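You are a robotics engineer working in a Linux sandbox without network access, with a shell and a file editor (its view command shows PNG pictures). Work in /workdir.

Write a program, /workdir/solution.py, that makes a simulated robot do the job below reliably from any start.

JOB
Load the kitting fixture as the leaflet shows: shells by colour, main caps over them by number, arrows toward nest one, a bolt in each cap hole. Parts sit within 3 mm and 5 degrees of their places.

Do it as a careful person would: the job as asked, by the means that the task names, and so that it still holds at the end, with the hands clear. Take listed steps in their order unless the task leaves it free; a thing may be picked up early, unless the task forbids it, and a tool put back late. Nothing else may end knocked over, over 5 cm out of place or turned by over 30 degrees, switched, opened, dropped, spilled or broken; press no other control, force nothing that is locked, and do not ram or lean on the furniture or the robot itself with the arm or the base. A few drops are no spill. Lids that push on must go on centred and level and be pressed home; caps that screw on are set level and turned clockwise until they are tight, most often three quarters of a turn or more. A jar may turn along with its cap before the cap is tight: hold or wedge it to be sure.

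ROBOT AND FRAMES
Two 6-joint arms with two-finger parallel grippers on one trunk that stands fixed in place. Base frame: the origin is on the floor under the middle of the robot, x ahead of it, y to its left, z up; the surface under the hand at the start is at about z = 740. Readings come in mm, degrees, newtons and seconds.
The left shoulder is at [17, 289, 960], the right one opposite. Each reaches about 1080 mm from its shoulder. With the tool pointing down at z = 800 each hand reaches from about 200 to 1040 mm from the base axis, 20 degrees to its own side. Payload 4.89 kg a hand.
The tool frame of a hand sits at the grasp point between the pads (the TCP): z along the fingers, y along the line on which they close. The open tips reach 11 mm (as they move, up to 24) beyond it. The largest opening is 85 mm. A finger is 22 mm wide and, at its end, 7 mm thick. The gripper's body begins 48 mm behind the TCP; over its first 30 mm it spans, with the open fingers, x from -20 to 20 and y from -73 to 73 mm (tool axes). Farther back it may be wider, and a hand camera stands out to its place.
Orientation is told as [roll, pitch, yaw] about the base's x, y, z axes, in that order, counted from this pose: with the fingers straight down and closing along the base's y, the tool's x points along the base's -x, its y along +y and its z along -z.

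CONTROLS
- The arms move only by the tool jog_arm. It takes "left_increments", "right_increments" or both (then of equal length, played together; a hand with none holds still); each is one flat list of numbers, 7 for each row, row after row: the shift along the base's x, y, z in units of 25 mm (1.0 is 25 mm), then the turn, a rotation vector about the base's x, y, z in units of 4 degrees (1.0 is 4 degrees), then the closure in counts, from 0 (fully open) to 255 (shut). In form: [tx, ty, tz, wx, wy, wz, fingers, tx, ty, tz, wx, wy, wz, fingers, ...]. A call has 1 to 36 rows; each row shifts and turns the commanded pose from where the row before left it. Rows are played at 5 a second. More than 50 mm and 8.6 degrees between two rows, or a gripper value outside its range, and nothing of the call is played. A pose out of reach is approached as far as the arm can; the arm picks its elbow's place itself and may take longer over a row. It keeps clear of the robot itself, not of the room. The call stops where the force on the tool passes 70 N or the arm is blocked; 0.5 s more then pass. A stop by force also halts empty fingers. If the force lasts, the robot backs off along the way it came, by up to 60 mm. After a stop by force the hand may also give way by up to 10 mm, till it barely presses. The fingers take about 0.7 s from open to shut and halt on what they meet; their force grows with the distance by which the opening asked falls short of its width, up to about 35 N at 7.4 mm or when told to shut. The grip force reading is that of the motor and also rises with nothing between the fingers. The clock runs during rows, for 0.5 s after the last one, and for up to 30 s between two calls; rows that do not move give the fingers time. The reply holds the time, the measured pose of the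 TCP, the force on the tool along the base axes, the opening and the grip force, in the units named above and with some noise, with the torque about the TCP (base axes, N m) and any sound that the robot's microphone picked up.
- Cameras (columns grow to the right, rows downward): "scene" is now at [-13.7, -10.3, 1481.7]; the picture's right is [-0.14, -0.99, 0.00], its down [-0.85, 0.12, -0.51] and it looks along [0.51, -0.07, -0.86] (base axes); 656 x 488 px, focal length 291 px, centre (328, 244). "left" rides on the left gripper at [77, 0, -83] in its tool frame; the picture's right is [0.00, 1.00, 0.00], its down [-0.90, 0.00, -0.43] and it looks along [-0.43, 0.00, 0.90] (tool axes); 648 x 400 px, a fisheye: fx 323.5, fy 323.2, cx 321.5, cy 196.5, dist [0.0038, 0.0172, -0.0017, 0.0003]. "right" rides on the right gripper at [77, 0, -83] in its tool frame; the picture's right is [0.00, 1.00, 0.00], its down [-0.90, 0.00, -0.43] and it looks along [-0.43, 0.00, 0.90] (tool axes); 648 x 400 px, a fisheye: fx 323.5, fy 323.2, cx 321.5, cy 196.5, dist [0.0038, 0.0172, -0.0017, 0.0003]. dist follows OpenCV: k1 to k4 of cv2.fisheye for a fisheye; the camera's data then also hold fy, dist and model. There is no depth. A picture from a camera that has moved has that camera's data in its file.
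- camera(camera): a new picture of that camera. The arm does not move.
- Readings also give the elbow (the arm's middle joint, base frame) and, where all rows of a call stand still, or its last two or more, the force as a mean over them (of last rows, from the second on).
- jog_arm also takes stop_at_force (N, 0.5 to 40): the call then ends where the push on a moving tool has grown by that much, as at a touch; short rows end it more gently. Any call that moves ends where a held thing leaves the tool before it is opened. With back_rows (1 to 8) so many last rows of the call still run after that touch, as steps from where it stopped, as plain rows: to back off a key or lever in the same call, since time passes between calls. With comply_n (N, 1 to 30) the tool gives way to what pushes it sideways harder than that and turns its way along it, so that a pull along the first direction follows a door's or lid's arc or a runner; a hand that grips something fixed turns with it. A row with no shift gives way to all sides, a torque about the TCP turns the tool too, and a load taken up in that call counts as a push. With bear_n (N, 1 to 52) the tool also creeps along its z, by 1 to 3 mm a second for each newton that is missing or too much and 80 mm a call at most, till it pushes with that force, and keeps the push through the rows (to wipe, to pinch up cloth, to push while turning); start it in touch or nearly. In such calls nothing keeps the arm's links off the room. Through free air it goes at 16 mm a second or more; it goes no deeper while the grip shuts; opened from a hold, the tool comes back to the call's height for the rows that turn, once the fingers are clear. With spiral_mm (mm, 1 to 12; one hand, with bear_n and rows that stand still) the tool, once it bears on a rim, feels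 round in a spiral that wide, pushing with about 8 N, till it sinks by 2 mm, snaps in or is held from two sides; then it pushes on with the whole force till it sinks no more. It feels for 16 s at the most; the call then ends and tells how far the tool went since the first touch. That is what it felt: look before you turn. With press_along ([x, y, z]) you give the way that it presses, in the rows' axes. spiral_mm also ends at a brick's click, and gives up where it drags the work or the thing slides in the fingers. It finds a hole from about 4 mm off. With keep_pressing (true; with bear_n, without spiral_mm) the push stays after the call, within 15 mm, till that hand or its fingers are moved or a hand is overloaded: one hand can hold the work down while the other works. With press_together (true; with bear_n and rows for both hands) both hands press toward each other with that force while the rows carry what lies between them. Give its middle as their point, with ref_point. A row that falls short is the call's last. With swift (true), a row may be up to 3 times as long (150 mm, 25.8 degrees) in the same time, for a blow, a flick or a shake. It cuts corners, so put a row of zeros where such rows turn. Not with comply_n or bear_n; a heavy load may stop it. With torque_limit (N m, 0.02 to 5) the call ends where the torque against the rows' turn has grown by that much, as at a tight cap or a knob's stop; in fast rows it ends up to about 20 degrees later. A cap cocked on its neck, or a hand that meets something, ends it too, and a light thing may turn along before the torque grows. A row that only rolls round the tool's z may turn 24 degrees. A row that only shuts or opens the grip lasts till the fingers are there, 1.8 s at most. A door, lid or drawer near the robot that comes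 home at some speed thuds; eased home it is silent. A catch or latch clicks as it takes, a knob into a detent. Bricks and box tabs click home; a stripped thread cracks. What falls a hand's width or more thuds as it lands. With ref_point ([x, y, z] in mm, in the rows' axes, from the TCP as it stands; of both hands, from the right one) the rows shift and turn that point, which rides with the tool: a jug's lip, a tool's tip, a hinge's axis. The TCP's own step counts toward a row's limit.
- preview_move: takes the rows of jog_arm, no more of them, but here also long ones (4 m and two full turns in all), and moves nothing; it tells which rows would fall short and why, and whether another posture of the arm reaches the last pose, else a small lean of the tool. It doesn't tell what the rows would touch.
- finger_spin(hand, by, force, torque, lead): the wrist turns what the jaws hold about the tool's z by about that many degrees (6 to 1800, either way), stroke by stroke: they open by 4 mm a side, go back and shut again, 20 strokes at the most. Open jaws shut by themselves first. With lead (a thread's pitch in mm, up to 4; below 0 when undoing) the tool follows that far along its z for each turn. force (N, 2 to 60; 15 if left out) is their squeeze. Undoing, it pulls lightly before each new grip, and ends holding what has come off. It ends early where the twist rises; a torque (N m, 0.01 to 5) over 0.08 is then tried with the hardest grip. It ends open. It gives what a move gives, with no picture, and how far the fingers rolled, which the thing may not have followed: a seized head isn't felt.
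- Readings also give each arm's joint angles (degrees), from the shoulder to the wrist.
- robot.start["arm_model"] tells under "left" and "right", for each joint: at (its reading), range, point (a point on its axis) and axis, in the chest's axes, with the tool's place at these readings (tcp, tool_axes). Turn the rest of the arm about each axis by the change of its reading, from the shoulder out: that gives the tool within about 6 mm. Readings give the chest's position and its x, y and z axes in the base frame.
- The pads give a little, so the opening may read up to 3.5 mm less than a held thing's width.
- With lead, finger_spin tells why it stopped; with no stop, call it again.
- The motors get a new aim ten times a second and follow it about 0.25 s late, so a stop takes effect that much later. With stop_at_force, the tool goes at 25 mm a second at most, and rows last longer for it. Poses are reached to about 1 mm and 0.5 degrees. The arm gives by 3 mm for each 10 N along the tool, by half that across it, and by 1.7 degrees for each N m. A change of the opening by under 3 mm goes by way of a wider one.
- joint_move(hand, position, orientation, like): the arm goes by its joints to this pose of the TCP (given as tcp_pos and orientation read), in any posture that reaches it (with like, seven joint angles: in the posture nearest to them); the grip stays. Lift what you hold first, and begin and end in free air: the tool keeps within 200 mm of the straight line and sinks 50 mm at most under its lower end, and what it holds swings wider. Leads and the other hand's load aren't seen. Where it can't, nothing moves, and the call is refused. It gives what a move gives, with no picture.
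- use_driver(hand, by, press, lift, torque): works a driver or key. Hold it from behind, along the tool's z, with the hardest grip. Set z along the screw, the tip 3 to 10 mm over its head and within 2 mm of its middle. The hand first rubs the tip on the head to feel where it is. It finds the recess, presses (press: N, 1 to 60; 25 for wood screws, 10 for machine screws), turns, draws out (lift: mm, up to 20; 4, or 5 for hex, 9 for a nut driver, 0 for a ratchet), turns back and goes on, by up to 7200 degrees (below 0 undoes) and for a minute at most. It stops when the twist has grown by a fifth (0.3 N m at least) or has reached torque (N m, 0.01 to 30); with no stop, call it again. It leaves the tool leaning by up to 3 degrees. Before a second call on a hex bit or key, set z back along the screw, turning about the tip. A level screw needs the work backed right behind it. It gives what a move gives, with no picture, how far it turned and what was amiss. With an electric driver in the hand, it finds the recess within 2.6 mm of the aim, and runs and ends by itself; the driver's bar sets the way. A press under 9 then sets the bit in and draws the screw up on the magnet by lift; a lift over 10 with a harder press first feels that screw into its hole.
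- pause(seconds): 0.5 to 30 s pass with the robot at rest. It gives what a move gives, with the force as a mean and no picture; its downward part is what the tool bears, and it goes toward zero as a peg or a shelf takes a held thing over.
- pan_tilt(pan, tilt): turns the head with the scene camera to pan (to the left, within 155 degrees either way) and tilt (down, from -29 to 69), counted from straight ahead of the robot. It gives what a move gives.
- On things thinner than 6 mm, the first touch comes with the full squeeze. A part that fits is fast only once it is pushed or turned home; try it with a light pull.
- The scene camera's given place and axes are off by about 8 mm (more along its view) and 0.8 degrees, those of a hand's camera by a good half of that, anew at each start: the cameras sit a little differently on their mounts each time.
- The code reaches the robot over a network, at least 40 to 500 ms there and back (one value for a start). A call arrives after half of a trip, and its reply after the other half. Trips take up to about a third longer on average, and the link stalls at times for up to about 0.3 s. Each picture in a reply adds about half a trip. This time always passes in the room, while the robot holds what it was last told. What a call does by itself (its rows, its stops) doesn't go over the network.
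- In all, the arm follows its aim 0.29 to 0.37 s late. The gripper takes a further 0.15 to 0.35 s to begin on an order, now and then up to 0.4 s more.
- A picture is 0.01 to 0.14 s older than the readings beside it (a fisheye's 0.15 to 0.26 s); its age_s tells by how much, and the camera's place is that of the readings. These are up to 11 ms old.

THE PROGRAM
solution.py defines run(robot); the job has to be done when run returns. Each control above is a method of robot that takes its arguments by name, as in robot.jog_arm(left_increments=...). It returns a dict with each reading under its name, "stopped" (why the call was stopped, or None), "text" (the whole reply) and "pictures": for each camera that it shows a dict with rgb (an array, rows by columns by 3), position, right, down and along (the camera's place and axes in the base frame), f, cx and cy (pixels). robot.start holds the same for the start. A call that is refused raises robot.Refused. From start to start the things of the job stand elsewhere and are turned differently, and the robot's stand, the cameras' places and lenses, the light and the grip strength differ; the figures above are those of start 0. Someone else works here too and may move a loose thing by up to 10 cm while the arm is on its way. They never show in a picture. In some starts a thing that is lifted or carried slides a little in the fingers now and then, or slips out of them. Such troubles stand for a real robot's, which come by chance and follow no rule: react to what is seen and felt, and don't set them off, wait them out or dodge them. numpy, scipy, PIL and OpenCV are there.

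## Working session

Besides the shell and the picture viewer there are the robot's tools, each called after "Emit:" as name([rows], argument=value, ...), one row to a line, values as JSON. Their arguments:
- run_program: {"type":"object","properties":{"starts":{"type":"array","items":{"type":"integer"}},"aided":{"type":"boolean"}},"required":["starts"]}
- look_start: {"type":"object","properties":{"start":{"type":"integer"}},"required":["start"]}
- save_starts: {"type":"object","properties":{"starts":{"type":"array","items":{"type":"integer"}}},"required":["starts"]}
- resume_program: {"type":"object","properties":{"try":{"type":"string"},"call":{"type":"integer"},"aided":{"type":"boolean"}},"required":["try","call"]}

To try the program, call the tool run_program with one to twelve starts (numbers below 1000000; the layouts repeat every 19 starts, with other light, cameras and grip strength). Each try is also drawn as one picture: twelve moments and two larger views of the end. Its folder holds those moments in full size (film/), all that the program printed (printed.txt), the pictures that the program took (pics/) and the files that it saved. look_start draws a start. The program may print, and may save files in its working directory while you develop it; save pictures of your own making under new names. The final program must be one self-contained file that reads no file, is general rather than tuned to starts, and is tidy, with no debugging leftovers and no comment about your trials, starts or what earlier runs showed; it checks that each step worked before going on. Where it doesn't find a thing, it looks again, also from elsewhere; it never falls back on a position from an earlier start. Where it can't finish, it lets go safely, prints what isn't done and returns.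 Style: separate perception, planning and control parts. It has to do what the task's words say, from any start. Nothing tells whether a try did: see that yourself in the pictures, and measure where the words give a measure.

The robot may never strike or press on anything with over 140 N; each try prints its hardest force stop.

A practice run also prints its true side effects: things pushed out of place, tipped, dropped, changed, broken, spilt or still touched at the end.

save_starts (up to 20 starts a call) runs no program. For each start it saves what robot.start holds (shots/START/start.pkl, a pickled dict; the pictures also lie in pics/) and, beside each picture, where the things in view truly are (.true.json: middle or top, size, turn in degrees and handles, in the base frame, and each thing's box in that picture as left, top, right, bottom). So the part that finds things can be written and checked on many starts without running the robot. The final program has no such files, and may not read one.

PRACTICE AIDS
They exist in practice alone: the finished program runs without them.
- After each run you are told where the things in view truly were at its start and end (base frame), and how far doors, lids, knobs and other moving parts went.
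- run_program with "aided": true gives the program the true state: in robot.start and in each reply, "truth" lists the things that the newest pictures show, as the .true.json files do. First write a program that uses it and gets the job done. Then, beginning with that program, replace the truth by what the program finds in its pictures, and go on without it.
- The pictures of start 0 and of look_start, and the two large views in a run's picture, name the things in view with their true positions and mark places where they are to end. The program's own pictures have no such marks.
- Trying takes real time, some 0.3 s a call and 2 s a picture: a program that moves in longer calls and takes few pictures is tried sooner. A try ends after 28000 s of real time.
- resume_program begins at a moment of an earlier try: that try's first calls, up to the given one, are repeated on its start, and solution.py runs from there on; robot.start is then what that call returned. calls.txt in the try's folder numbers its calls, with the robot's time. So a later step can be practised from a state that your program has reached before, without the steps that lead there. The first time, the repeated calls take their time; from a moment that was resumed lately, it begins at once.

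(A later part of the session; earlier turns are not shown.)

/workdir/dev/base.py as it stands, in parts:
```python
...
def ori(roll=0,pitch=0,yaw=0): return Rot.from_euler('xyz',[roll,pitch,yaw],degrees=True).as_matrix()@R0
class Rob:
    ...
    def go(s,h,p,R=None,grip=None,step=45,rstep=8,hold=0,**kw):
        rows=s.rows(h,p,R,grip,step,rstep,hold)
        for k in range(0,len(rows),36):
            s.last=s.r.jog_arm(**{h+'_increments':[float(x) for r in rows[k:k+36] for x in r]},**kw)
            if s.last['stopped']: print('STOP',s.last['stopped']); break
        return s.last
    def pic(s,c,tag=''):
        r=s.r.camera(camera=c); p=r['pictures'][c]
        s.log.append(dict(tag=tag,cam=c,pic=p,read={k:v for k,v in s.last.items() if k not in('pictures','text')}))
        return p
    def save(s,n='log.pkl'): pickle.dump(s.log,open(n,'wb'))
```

View /workdir/runs/002_start0/film.png

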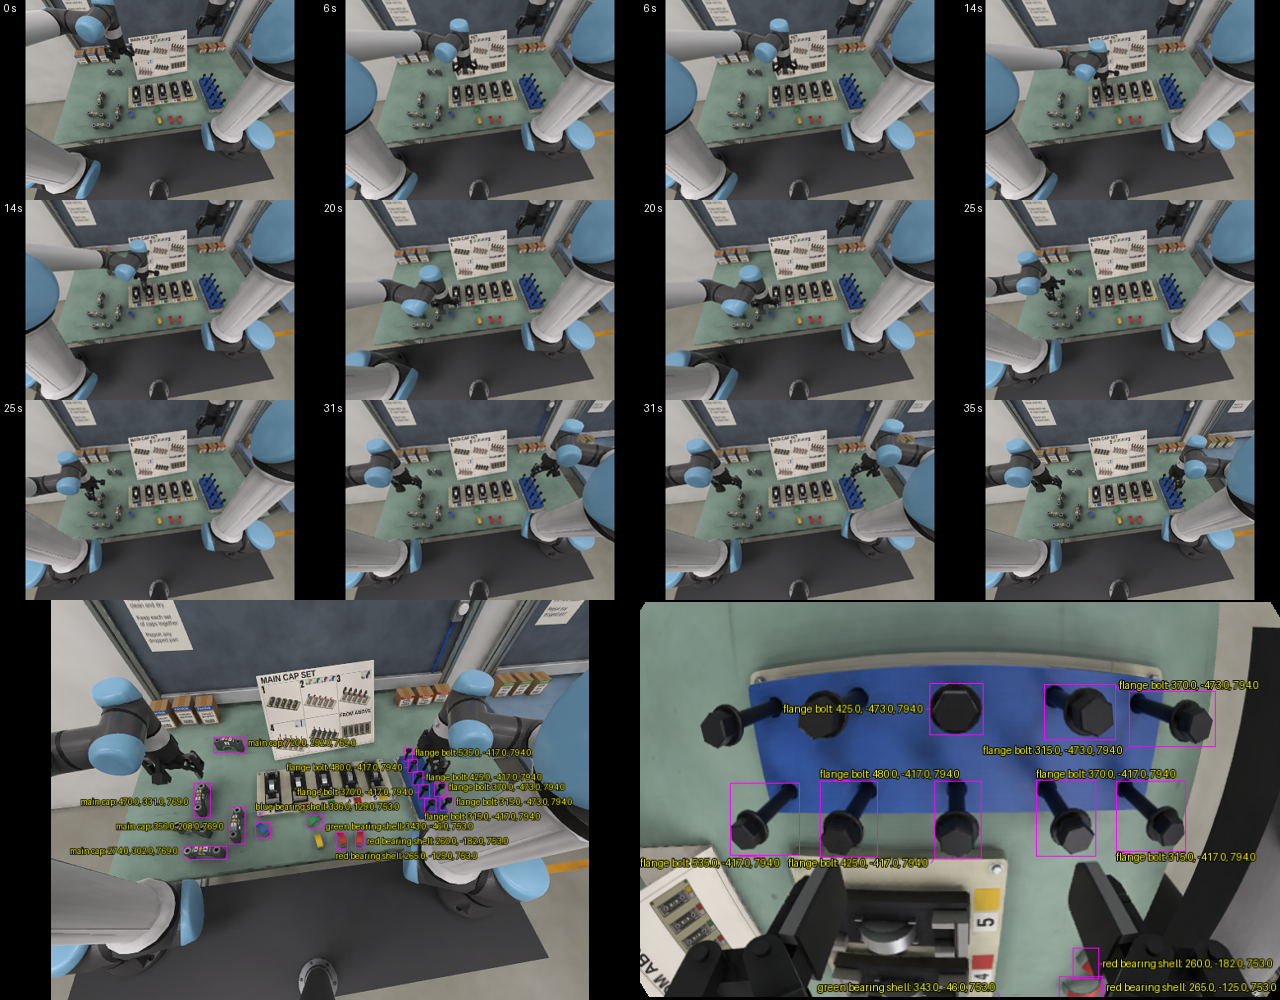

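```bash
cd /workdir; cat > dev/mont.py <<'E'
import sys, cv2, numpy as np
# mont.py out cols scale rot files...
out,cols,sc,rot=sys.argv[1],int(sys.argv[2]),float(sys.argv[3]),int(sys.argv[4])
ims=[]
for f in sys.argv[5:]:
    im=cv2.imread(f)
    if rot: im=im[::-1,::-1].copy()
    im=cv2.resize(im,None,fx=sc,fy=sc,interpolation=cv2.INTER_CUBIC if sc>1 else cv2.INTER_AREA)
    cv2.putText(im,f.split('/')[-1][:-4],(5,18),0,.6,(0,255,255),2); ims.append(im)
H=max(i.shape[0] for i in ims);W=max(i.shape[1] for i in ims)
ims=[cv2.copyMakeBorder(i,0,H-i.shape[0],0,W-i.shape[1],0) for i in ims]
while len(ims)%cols: ims.append(np.zeros_like(ims[0]))
cv2.imwrite(out,np.vstack([np.hstack(ims[k:k+cols]) for k in range(0,len(ims),cols)]))
E
P=runs/002_start0/pics; python3 dev/mont.py v/a.png 1 2.2 1 $P/004_left.png $P/006_left.png; python3 dev/mont.py v/b.png 2 1.4 1 $P/009_left.png $P/011_left.png $P/013_left.png $P/015_left.png $P/018_left.png $P/020_left.png
```

```text
(no output)
```

View /workdir/v/a.png

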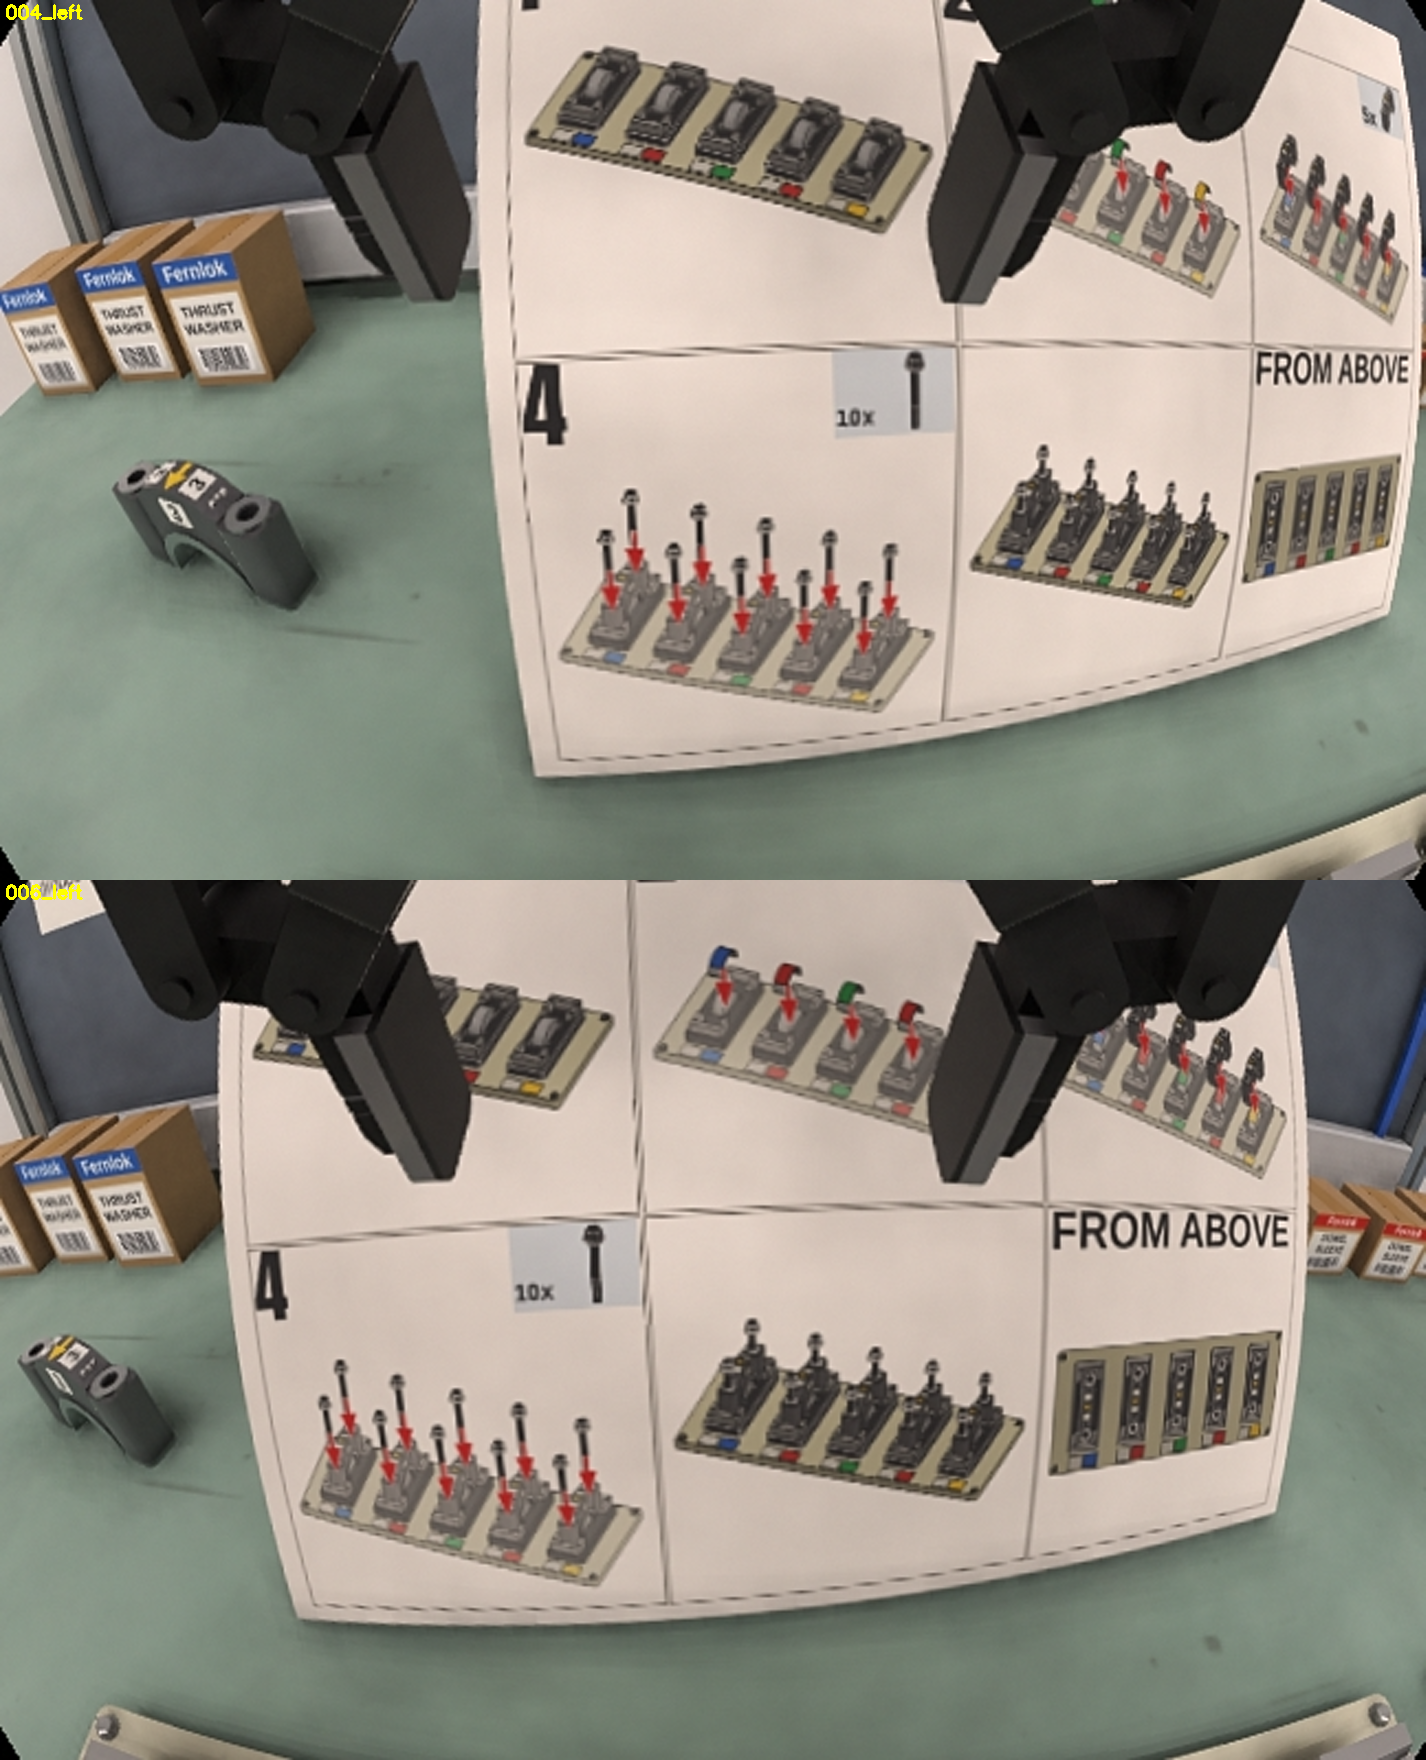

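View /workdir/v/b.png

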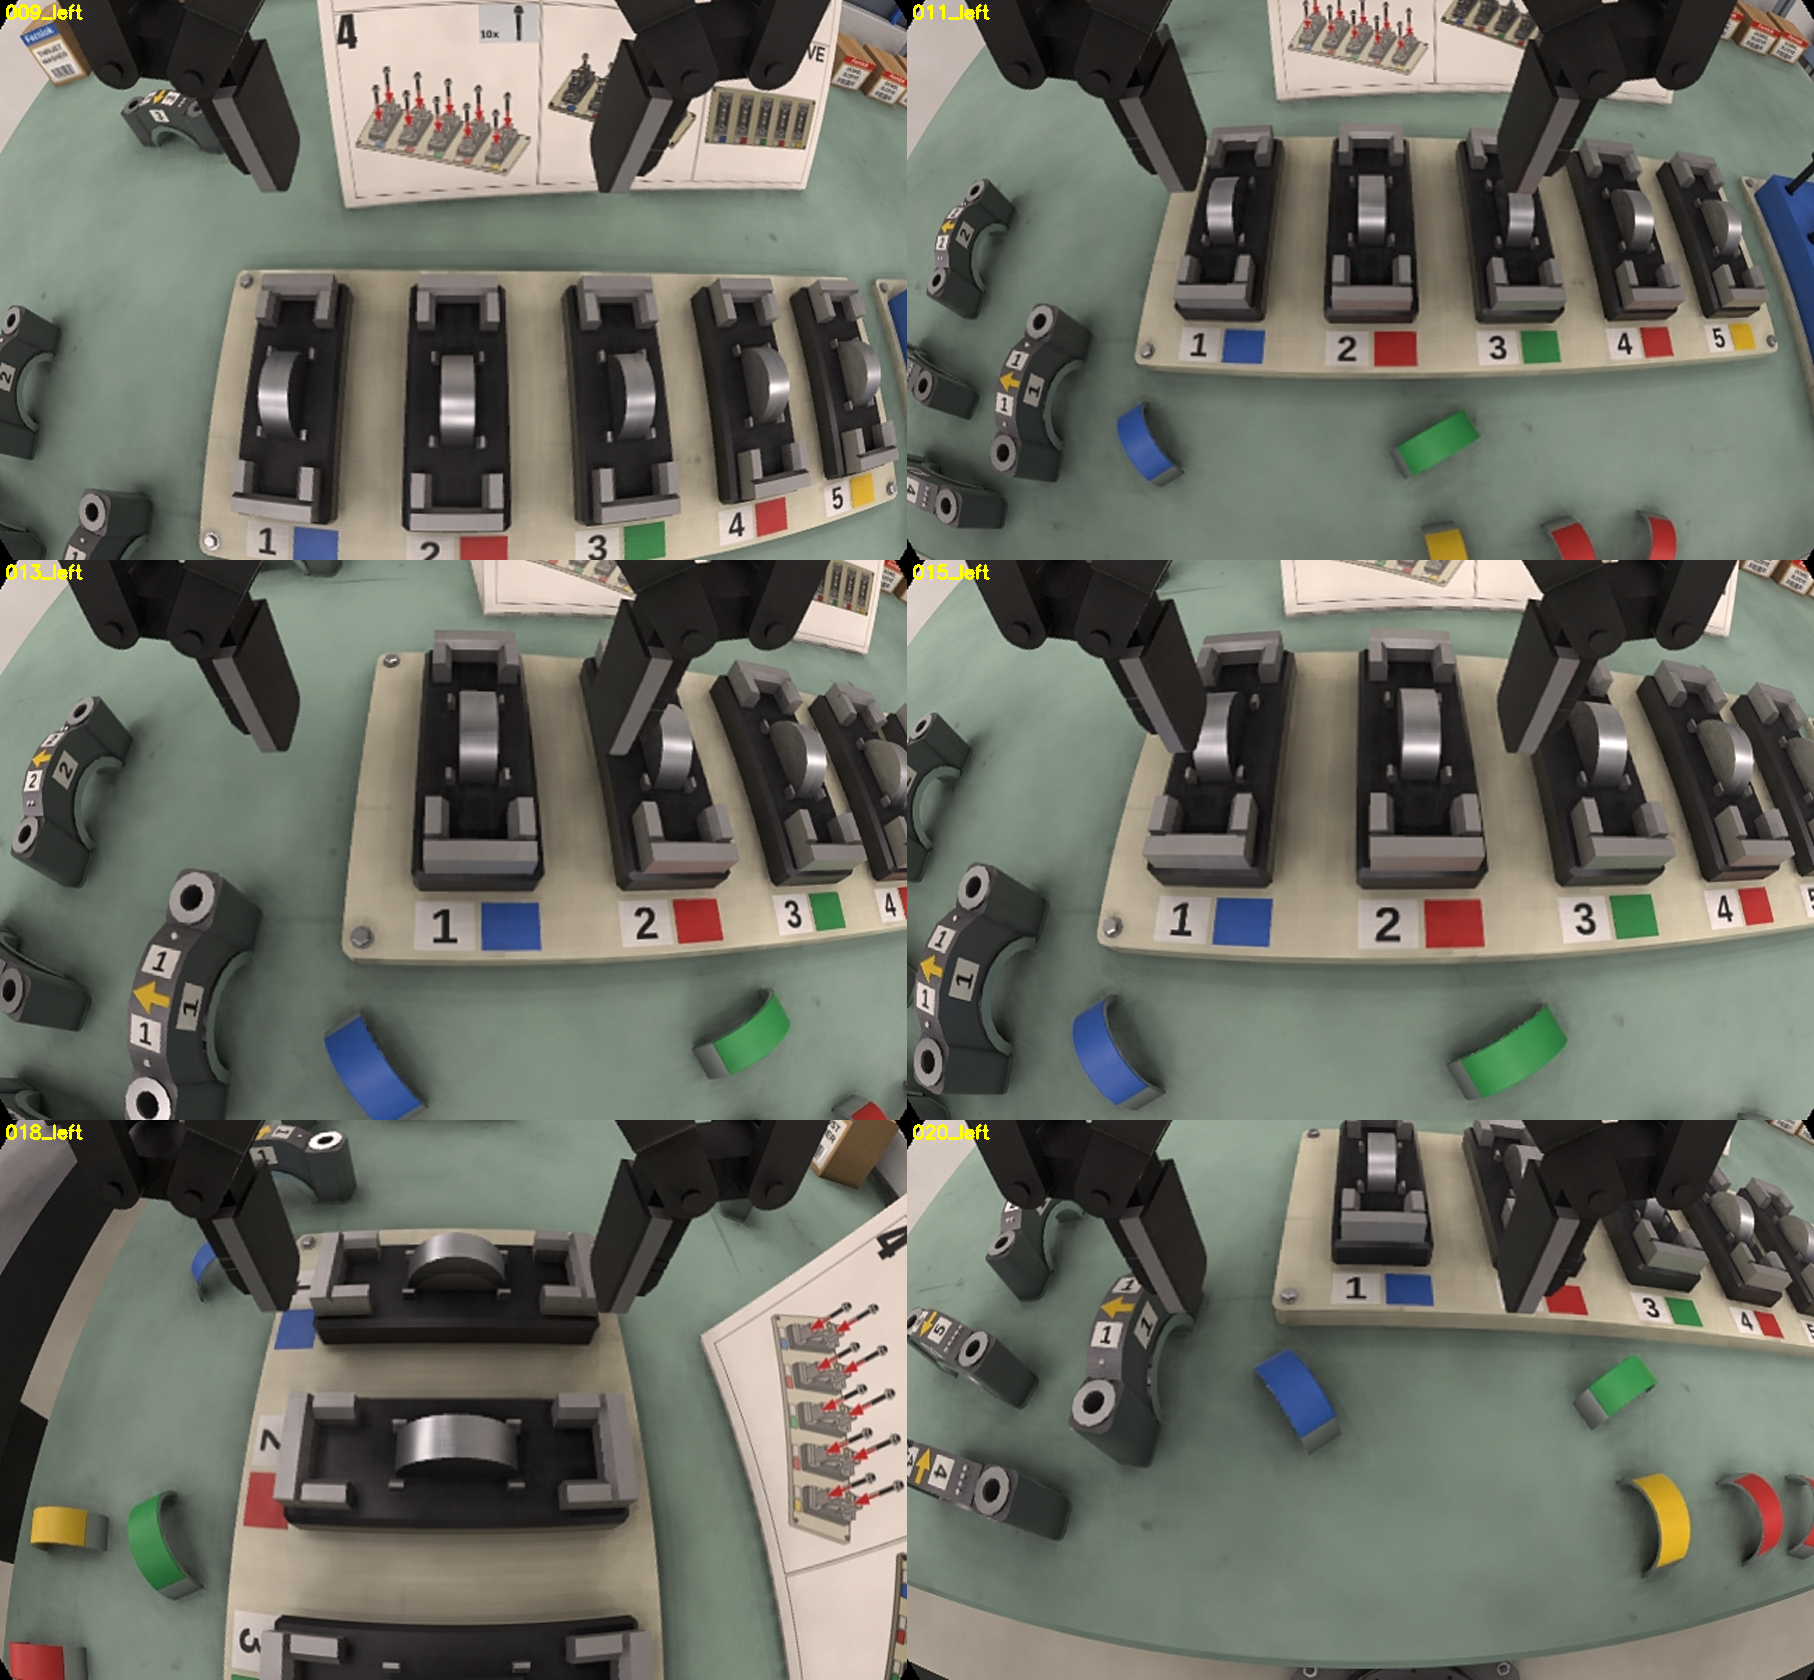

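```bash
cd /workdir; P=runs/002_start0/pics; python3 dev/mont.py v/b.png 2 1.4 1 $P/022_left.png $P/026_left.png $P/029_left.png $P/034_right.png $P/036_right.png $P/038_right.png; python3 - <<'E'
import pickle
L=pickle.load(open('runs/002_start0/log.pkl','rb'))
names=set()
for l in L:
    t=l['read']['truth']
    print(l['tag'],l['read']['left_tcp_pos'],l['read']['left_orientation'],l['pic']['position'],l['pic']['age_s'],type(t),len(t))
print(L[5]['read']['truth'])
E
```

```text
leaf [641.4, 19.1, 1001.0] [0.3, -24.6, 0.1] [ 537.1   18.1 1044.9] 0.24 <class 'list'> 16
leaf2 [639.8, 20.5, 930.1] [-0.5, -25.5, -0.2] [534.6  20.8 972.9] 0.241 <class 'list'> 16
leaf3 [638.1, -79.3, 931.5] [0.2, -25.0, 0.2] [533.5 -80.4 974.9] 0.226 <class 'list'> 16
fix [519.7, -1.3, 928.1] [0.0, -0.1, 0.0] [ 443.    -1.9 1012. ] 0.241 <class 'list'> 16
fix [399.3, 1.8, 930.1] [0.1, -0.1, 0.1] [3.2250e+02 4.0000e-01 1.0138e+03] 0.252 <class 'list'> 16
fix [431.3, 100.3, 860.2] [-0.2, 0.5, 0.0] [355.2  99.7 944.9] 0.24 <class 'list'> 16
fix [429.5, 21.0, 859.0] [0.1, -0.2, -0.1] [352.4  19.9 942.5] 0.227 <class 'list'> 16
fix [481.2, 17.1, 859.8] [0.2, -0.1, 89.8] [481.2 -60.6 943.4] 0.254 <class 'list'> 16
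fix [320.2, 100.8, 860.3] [-0.5, -0.2, 0.0] [243.3 100.8 943.6] 0.25 <class 'list'> 16
shell [336.2, 128.2, 800.5] [0.1, 0.4, 0.1] [259.9 127.2 884.7] 0.224 <class 'list'> 16
cap [469.3, 329.5, 860.5] [-0.1, 0.0, 0.1] [392.8 328.8 944.2] 0.24 <class 'list'> 16
cap [471.0, 331.7, 840.7] [0.3, 0.0, 89.9] [471.2 254.3 924.7] 0.253 <class 'list'> 16
cap [469.5, 330.2, 899.3] [0.1, -0.1, 0.1] [392.7 329.7 983. ] 0.232 <class 'list'> 16
bolt [469.6, 330.1, 899.2] [0.0, -0.2, 0.0] [ 349.7 -445.3 1025.6] 0.194 <class 'list'> 16
bolt [469.7, 330.2, 899.2] [0.0, -0.2, 0.0] [ 347.4 -445.3  962.6] 0.182 <class 'list'> 16
bolt [469.6, 330.2, 899.2] [0.0, -0.2, 0.0] [ 424.4 -494.5  964. ] 0.172 <class 'list'> 16
[{'name': 'blue bearing shell', 'centre': [336.0, 129.0, 753.0], 'size': [19.0, 53.0, 27.0], 'yaw': -54.0, 'tilt': 0, 'foot_top_z': [740.0, 767.0]}, {'name': 'main cap', 'centre': [356.0, 208.0, 769.0], 'size': [24.0, 112.0, 58.0], 'yaw': -96.0, 'tilt': 0, 'foot_top_z': [740.0, 798.0]}, {'name': 'flange bolt', 'centre': [315.0, -417.0, 794.0], 'size': [21.0, 21.0, 93.0], 'yaw': -90.0, 'tilt': 0, 'foot_top_z': [748.0, 841.0]}, {'name': 'flange bolt', 'centre': [370.0, -417.0, 794.0], 'size': [21.0, 21.0, 93.0], 'yaw': -73.0, 'tilt': 0, 'foot_top_z': [748.0, 841.0]}, {'name': 'red bearing shell', 'centre': [260.0, -182.0, 753.0], 'size': [19.0, 53.0, 27.0], 'yaw': 72.0, 'tilt': 0, 'foot_top_z': [740.0, 767.0]}, {'name': 'main cap', 'centre': [470.0, 331.0, 769.0], 'size': [24.0, 112.0, 58.0], 'yaw': -91.0, 'tilt': 0, 'foot_top_z': [740.0, 798.0]}, {'name': 'flange bolt', 'centre': [425.0, -417.0, 794.0], 'size': [21.0, 21.0, 93.0], 'yaw': -56.0, 'tilt': 0, 'foot_top_z': [748.0, 841.0]}, {'name': 'flange bolt', 'centre': [480.0, -417.0, 794.0], 'size': [21.0, 21.0, 93.0], 'yaw':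 -39.0, 'tilt': 0, 'foot_top_z': [748.0, 841.0]}, {'name': 'green bearing shell', 'centre': [343.0, -46.0, 753.0], 'size': [19.0, 53.0, 27.0], 'yaw': -152.0, 'tilt': 0, 'foot_top_z': [740.0, 767.0]}, {'name': 'main cap', 'centre': [720.0, 252.0, 769.0], 'size': [24.0, 112.0, 58.0], 'yaw': -13.0, 'tilt': 0, 'foot_top_z': [740.0, 798.0]}, {'name': 'flange bolt', 'centre': [535.0, -417.0, 794.0], 'size': [21.0, 21.0, 93.0], 'yaw': -22.0, 'tilt': 0, 'foot_top_z': [748.0, 841.0]}, {'name': 'flange bolt', 'centre': [315.0, -473.0, 794.0], 'size': [21.0, 21.0, 93.0], 'yaw': -5.0, 'tilt': 0, 'foot_top_z': [748.0, 841.0]}, {'name': 'red bearing shell', 'centre': [265.0, -125.0, 753.0], 'size': [19.0, 53.0, 27.0], 'yaw': 101.0, 'tilt': 0, 'foot_top_z': [740.0, 767.0]}, {'name': 'main cap', 'centre': [274.0, 302.0, 769.0], 'size': [24.0, 112.0, 58.0], 'yaw': 174.0, 'tilt': 0, 'foot_top_z': [740.0, 798.0]}, {'name': 'flange bolt', 'centre': [370.0, -473.0, 794.0], 'size': [21.0, 21.0, 93.0], 'yaw': 12.0, 'tilt': 0, 'foot_top_z': [748.0, 841.0]}, {'name': 'flange bolt', 'centre': [425.0, -473.0, 794.0], 'size': [21.0, 21.0, 93.0], 'yaw': 29.0, 'tilt': 0, 'foot_top_z': [748.0, 841.0]}]
```

View /workdir/v/b.png

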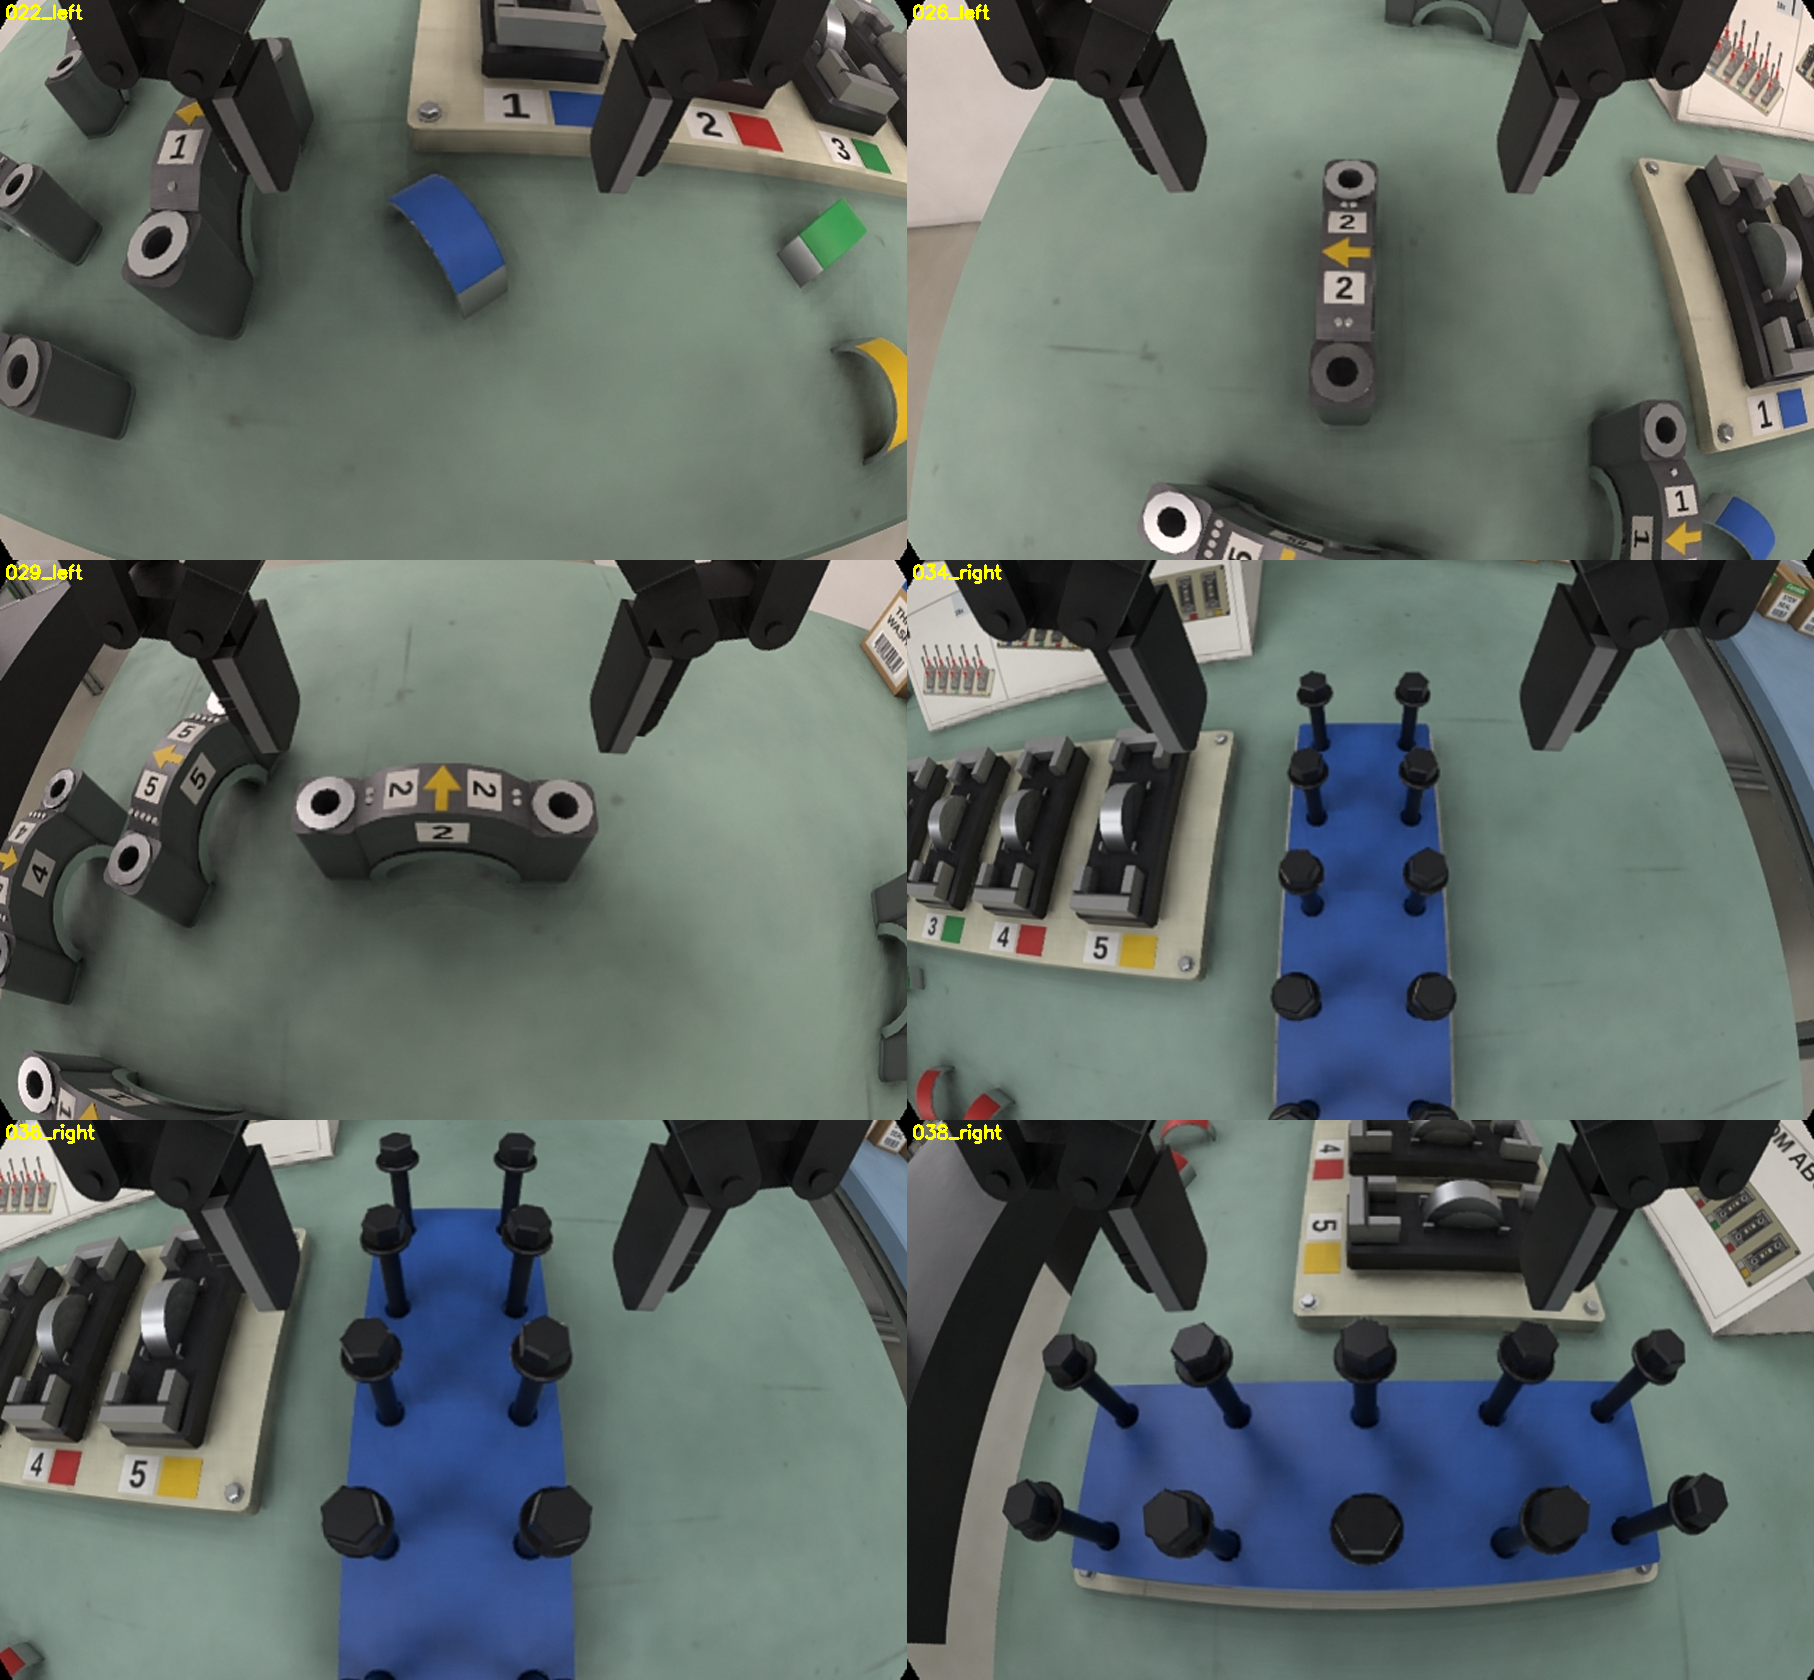

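```bash
cd /workdir; cat > dev/e2.py <<'E'
def run(robot):
    r=Rob(robot)
    def show(t,x): print(t,x['clock'],x['left_tcp_pos'],x['left_orientation'],x['left_finger_gap'],x['left_grasp_force'],x['left_wrist_force'])
    def jog(rows,**k):
        r.last=robot.jog_arm(left_increments=[float(v) for w in rows for v in w],**k); return r.last
    show('s',r.last)
    show('a',jog([[-1,-1.8,-.5,0,0,0,0]]*3))
    for i in range(3): show('p',robot.pause(seconds=.5))
    show('b',jog([[1,1.8,.5,0,0,0,0]]*3))
    show('c',jog([[-1,-1.8,-.5,0,0,0,0]]*3))
    show('d',jog([[1,1.8,.5,0,0,0,0]]*3))
    for i in range(3): show('z',jog([[0]*7]))
    for i in range(4): show('e',jog([[0.02,0,0,0,0,0,0],[0]*7]))
    for i in range(4): show('f',jog([[0,0.02,0,0,0,0.05,0],[0]*7]))
    for g in (50,100,150,180,200,220,255,0): show('g%d'%g,jog([[0]*6+[g]]*2))
    views=[([480,-60,930],0,0,0),([420,-60,900],0,0,0),([430,20,850],0,0,0),([480,20,830],0,0,0),([520,20,830],0,0,0),([430,-140,850],0,0,0),([430,-220,850],0,0,0),
      ([480,-60,900],0,0,90),([480,20,830],0,0,90),([480,-30,830],0,0,90),([420,20,830],0,0,90),([450,-60,900],0,0,-90),([480,20,830],0,0,-90),([480,-220,830],0,0,-90),
      ([420,20,850],0,0,-170),([400,-60,900],0,0,-170),([450,20,830],0,-25,0),([480,20,830],0,-30,90),([430,20,860],0,25,0),([430,-60,900],25,0,0),([430,-60,900],-25,0,0),([480,60,830],0,0,45)]
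    for p,a,b,c in views:
        R=Rot.from_euler('z',c,degrees=True).as_matrix()@ori(a,b,0)
        x=r.go('left',p,R,hold=4); pic=r.pic('left','fix'); show(str(p),x)
    r.go('left',[450,20,900],ori(0,0,0),grip=255,hold=6); r.pic('left','shut')
    r.go('left',[450,20,900],ori(0,0,0),grip=130,hold=6); r.pic('left','half')
    r.go('left',[400,-100,1000],ori(0,0,0),grip=0,hold=6); r.pic('scene','hand')
    r.go('left',[500,60,1000],ori(0,0,90),grip=0,hold=6); 
    r.go('right',[500,-200,1000],Rot.from_euler('z',90,degrees=True).as_matrix()@ori(0,-50,0),hold=3); r.pic('right','hand')
    r.go('left',[500,60,1000],ori(0,0,0),grip=0,hold=6);  r.pic('right','hand')
    r.save()
E
cat dev/base.py dev/e2.py > solution.py
```

```text
(no output)
```

Emit:
run_program(starts=[0])

```text
start 0: the program crashed; ended at 0 s after 1 calls; force stops 0; side effects: none; picture: runs/003_start0/film.png
truly, at the start (base frame, mm): blue bearing shell middle [336.0, 129.0, 753.0], turned -54.0 degrees; main cap middle [356.0, 208.0, 769.0], turned -96.0 degrees; flange bolt middle [315.0, -417.0, 794.0], turned -90.0 degrees; flange bolt middle [370.0, -417.0, 794.0], turned -73.0 degrees; red bearing shell middle [260.0, -182.0, 753.0], turned 72.0 degrees; main cap middle [470.0, 331.0, 769.0], turned -91.0 degrees; flange bolt middle [425.0, -417.0, 794.0], turned -56.0 degrees; flange bolt middle [480.0, -417.0, 794.0], turned -39.0 degrees; green bearing shell middle [343.0, -46.0, 753.0], turned -152.0 degrees; main cap middle [720.0, 252.0, 769.0], turned -13.0 degrees; flange bolt middle [535.0, -417.0, 794.0], turned -22.0 degrees; flange bolt middle [315.0, -473.0, 794.0], turned -5.0 degrees; red bearing shell middle [265.0, -125.0, 753.0], turned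 101.0 degrees; main cap middle [274.0, 302.0, 769.0], turned 174.0 degrees; flange bolt middle [370.0, -473.0, 794.0], turned 12.0 degrees; flange bolt middle [425.0, -473.0, 794.0], turned 29.0 degrees
truly, at the end (base frame, mm): blue bearing shell middle [336.0, 129.0, 753.0], turned -54.0 degrees; main cap middle [356.0, 208.0, 769.0], turned -96.0 degrees; flange bolt middle [315.0, -417.0, 794.0], turned -90.0 degrees; flange bolt middle [370.0, -417.0, 794.0], turned -73.0 degrees; red bearing shell middle [260.0, -182.0, 753.0], turned 72.0 degrees; main cap middle [470.0, 331.0, 769.0], turned -91.0 degrees; flange bolt middle [425.0, -417.0, 794.0], turned -56.0 degrees; flange bolt middle [480.0, -417.0, 794.0], turned -39.0 degrees; green bearing shell middle [343.0, -46.0, 753.0], turned -152.0 degrees; main cap middle [720.0, 252.0, 769.0], turned -13.0 degrees; flange bolt middle [535.0, -417.0, 794.0], turned -22.0 degrees; flange bolt middle [315.0, -473.0, 794.0], turned -5.0 degrees; red bearing shell middle [265.0, -125.0, 753.0], turned 101.0 degrees; main cap middle [274.0, 302.0, 769.0], turned 174.0 degrees; flange bolt middle [370.0, -473.0, 794.0], turned 12.0 degrees; flange bolt middle [425.0, -473.0, 794.0], turned 29.0 degrees
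s 0.0 [547.6, 119.2, 1015.2] [0.0, 0.0, 0.1] 85.1 0.0 [-0.2, -0.5, 0.2]
Traceback (most recent call last):
  File "solution.py", line 33, in run
    show('a',jog([[-1,-1.8,-.5,0,0,0,0]]*3))
             ~~~^^^^^^^^^^^^^^^^^^^^^^^^^^^
  File "solution.py", line 31, in jog
    r.last=robot.jog_arm(left_increments=[float(v) for w in rows for v in w],**k); return r.last
           ~~~~~~~~~~~~~^^^^^^^^^^^^^^^^^^^^^^^^^^^^^^^^^^^^^^^^^^^^^^^^^^^^^^^^^
Refused: row 1 steps farther than a row can; nothing moved
```

```bash
cd /workdir; sed -i 's/1\.8,/1.4,/g' dev/e2.py; cat dev/base.py dev/e2.py > solution.py
```

```text
(no output)
```

Emit:
run_program(starts=[0], aided=true)

```text
start 0: the program ran to its end; ended at 113 s after 81 calls; force stops 0; side effects: none; picture: runs/004_start0/film.png
truly, at the start (base frame, mm): blue bearing shell middle [336.0, 129.0, 753.0], turned -54.0 degrees; main cap middle [356.0, 208.0, 769.0], turned -96.0 degrees; flange bolt middle [315.0, -417.0, 794.0], turned -90.0 degrees; flange bolt middle [370.0, -417.0, 794.0], turned -73.0 degrees; red bearing shell middle [260.0, -182.0, 753.0], turned 72.0 degrees; main cap middle [470.0, 331.0, 769.0], turned -91.0 degrees; flange bolt middle [425.0, -417.0, 794.0], turned -56.0 degrees; flange bolt middle [480.0, -417.0, 794.0], turned -39.0 degrees; green bearing shell middle [343.0, -46.0, 753.0], turned -152.0 degrees; main cap middle [720.0, 252.0, 769.0], turned -13.0 degrees; flange bolt middle [535.0, -417.0, 794.0], turned -22.0 degrees; flange bolt middle [315.0, -473.0, 794.0], turned -5.0 degrees; red bearing shell middle [265.0, -125.0, 753.0], turned 101.0 degrees; main cap middle [274.0, 302.0, 769.0], turned 174.0 degrees; flange bolt middle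 [370.0, -473.0, 794.0], turned 12.0 degrees; flange bolt middle [425.0, -473.0, 794.0], turned 29.0 degrees
truly, at the end (base frame, mm): blue bearing shell middle [336.0, 129.0, 753.0], turned -54.0 degrees; main cap middle [356.0, 208.0, 769.0], turned -96.0 degrees; flange bolt middle [315.0, -417.0, 794.0], turned -90.0 degrees; flange bolt middle [370.0, -417.0, 794.0], turned -73.0 degrees; red bearing shell middle [260.0, -182.0, 753.0], turned 72.0 degrees; main cap middle [470.0, 331.0, 769.0], turned -91.0 degrees; flange bolt middle [425.0, -417.0, 794.0], turned -56.0 degrees; flange bolt middle [480.0, -417.0, 794.0], turned -39.0 degrees; green bearing shell middle [343.0, -46.0, 753.0], turned -152.0 degrees; main cap middle [720.0, 252.0, 769.0], turned -13.0 degrees; flange bolt middle [535.0, -417.0, 794.0], turned -22.0 degrees; flange bolt middle [315.0, -473.0, 794.0], turned -5.0 degrees; red bearing shell middle [265.0, -125.0, 753.0], turned 101.0 degrees; main cap middle [274.0, 302.0, 769.0], turned 174.0 degrees; flange bolt middle [370.0, -473.0, 794.0], turned 12.0 degrees; flange bolt middle [425.0, -473.0, 794.0], turned 29.0 degrees
5, -0.1]
g50 23.0 [549.0, 121.2, 1015.5] [0.0, 0.0, 1.1] 68.4 0.1 [-0.7, 0.5, 0.0]
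g100 24.5 [549.0, 121.2, 1015.5] [0.0, 0.0, 1.1] 52.5 0.1 [0.0, 0.4, 1.2]
g150 26.3 [549.0, 121.2, 1015.5] [0.0, 0.0, 1.1] 35.3 0.0 [0.6, 0.0, 1.4]
g180 27.9 [549.0, 121.2, 1015.5] [0.0, 0.0, 1.1] 25.4 0.2 [0.5, 0.5, -0.8]
g200 29.4 [549.0, 121.2, 1015.5] [0.0, 0.0, 1.1] 18.8 0.1 [-0.4, -0.4, 0.5]
g220 30.8 [549.0, 121.2, 1015.5] [0.0, 0.0, 1.1] 11.3 0.1 [-0.3, -0.1, -0.1]
g255 32.3 [549.0, 121.2, 1015.5] [0.0, 0.0, 1.1] 0.0 25.3 [-0.6, -0.2, 0.4]
g0 34.6 [549.0, 121.2, 1015.5] [0.0, 0.0, 1.1] 84.9 0.1 [0.7, -0.4, 0.5]
[480, -60, 930] 37.2 [479.4, -58.2, 930.6] [-0.1, 0.1, -0.1] 84.9 0.0 [0.5, -0.5, -0.2]
[420, -60, 900] 39.3 [420.2, -62.2, 900.8] [0.0, 0.0, 0.0] 84.9 0.1 [-0.4, 0.1, -0.7]
[430, 20, 850] 41.6 [430.4, 20.1, 848.1] [0.0, 0.0, 0.0] 84.9 0.1 [0.5, -0.5, 0.2]
[480, 20, 830] 43.8 [481.4, 19.8, 830.6] [0.0, 0.0, -0.1] 84.9 0.1 [1.3, -0.5, 0.0]
[520, 20, 830] 45.7 [518.8, 20.7, 828.6] [0.0, 0.0, 0.0] 84.9 0.0 [0.3, 0.1, 0.4]
[430, -140, 850] 48.4 [431.3, -140.9, 849.6] [0.0, 0.0, 0.0] 84.9 0.1 [-0.4, -0.3, -0.1]
[430, -220, 850] 50.5 [428.7, -219.0, 849.4] [0.0, 0.0, 0.0] 84.9 0.0 [0.4, 0.3, 0.6]
[480, -60, 900] 54.7 [479.4, -60.7, 901.3] [0.0, -0.1, 89.7] 84.9 0.1 [-0.4, -0.2, 0.2]
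[480, 20, 830] 57.0 [479.3, 18.8, 832.1] [0.0, -0.1, 90.1] 84.9 0.0 [0.2, 0.0, 0.1]
[480, -30, 830] 59.1 [481.1, -29.4, 828.5] [0.0, -0.1, 90.1] 84.9 0.0 [-0.6, -0.7, -0.6]
[420, 20, 830] 61.3 [420.5, 20.8, 828.0] [0.0, -0.1, 90.2] 84.9 0.1 [-0.3, 0.6, -1.2]
[450, -60, 900] 63.6 [429.0, -1.4, 850.2] [0.0, 0.2, 140.4] 84.9 0.0 [-0.4, 0.2, 0.0]
[480, 20, 830] 64.7 [430.3, -0.3, 850.2] [0.0, 0.2, 140.8] 84.9 0.2 [0.4, 0.2, 0.2]
[480, -220, 830] 65.8 [431.4, -0.2, 850.4] [0.4, 0.5, 140.8] 84.9 0.0 [-1.3, -1.1, -0.5]
[420, 20, 850] 66.9 [431.3, 0.6, 850.5] [0.5, 0.5, 140.8] 84.9 0.0 [0.1, 0.0, 0.9]
[400, -60, 900] 68.0 [431.3, 0.5, 850.4] [0.5, 0.5, 140.8] 84.9 0.1 [-0.3, 0.2, 0.5]
[450, 20, 830] 73.3 [450.2, 21.0, 831.1] [-0.1, -25.0, 0.4] 84.9 0.1 [-0.3, -1.5, -0.3]
[480, 20, 830] 77.4 [480.4, 19.4, 829.3] [0.2, -30.1, 89.7] 84.9 0.0 [0.1, -1.4, 0.0]
[430, 20, 860] 81.7 [429.5, 19.3, 861.0] [0.2, 24.9, 0.0] 84.9 0.0 [0.9, -0.2, 0.2]
[430, -60, 900] 84.4 [431.3, -59.9, 899.3] [24.7, 0.0, -0.1] 84.9 0.2 [-1.2, -0.1, 0.6]
[430, -60, 900] 87.7 [428.5, -59.9, 900.3] [-24.6, 0.0, -0.1] 84.9 0.1 [-0.4, -0.9, 0.2]
[480, 60, 830] 90.9 [480.6, 60.0, 830.6] [-0.3, 0.4, 45.2] 84.9 0.0 [0.6, 0.3, -0.3]
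```

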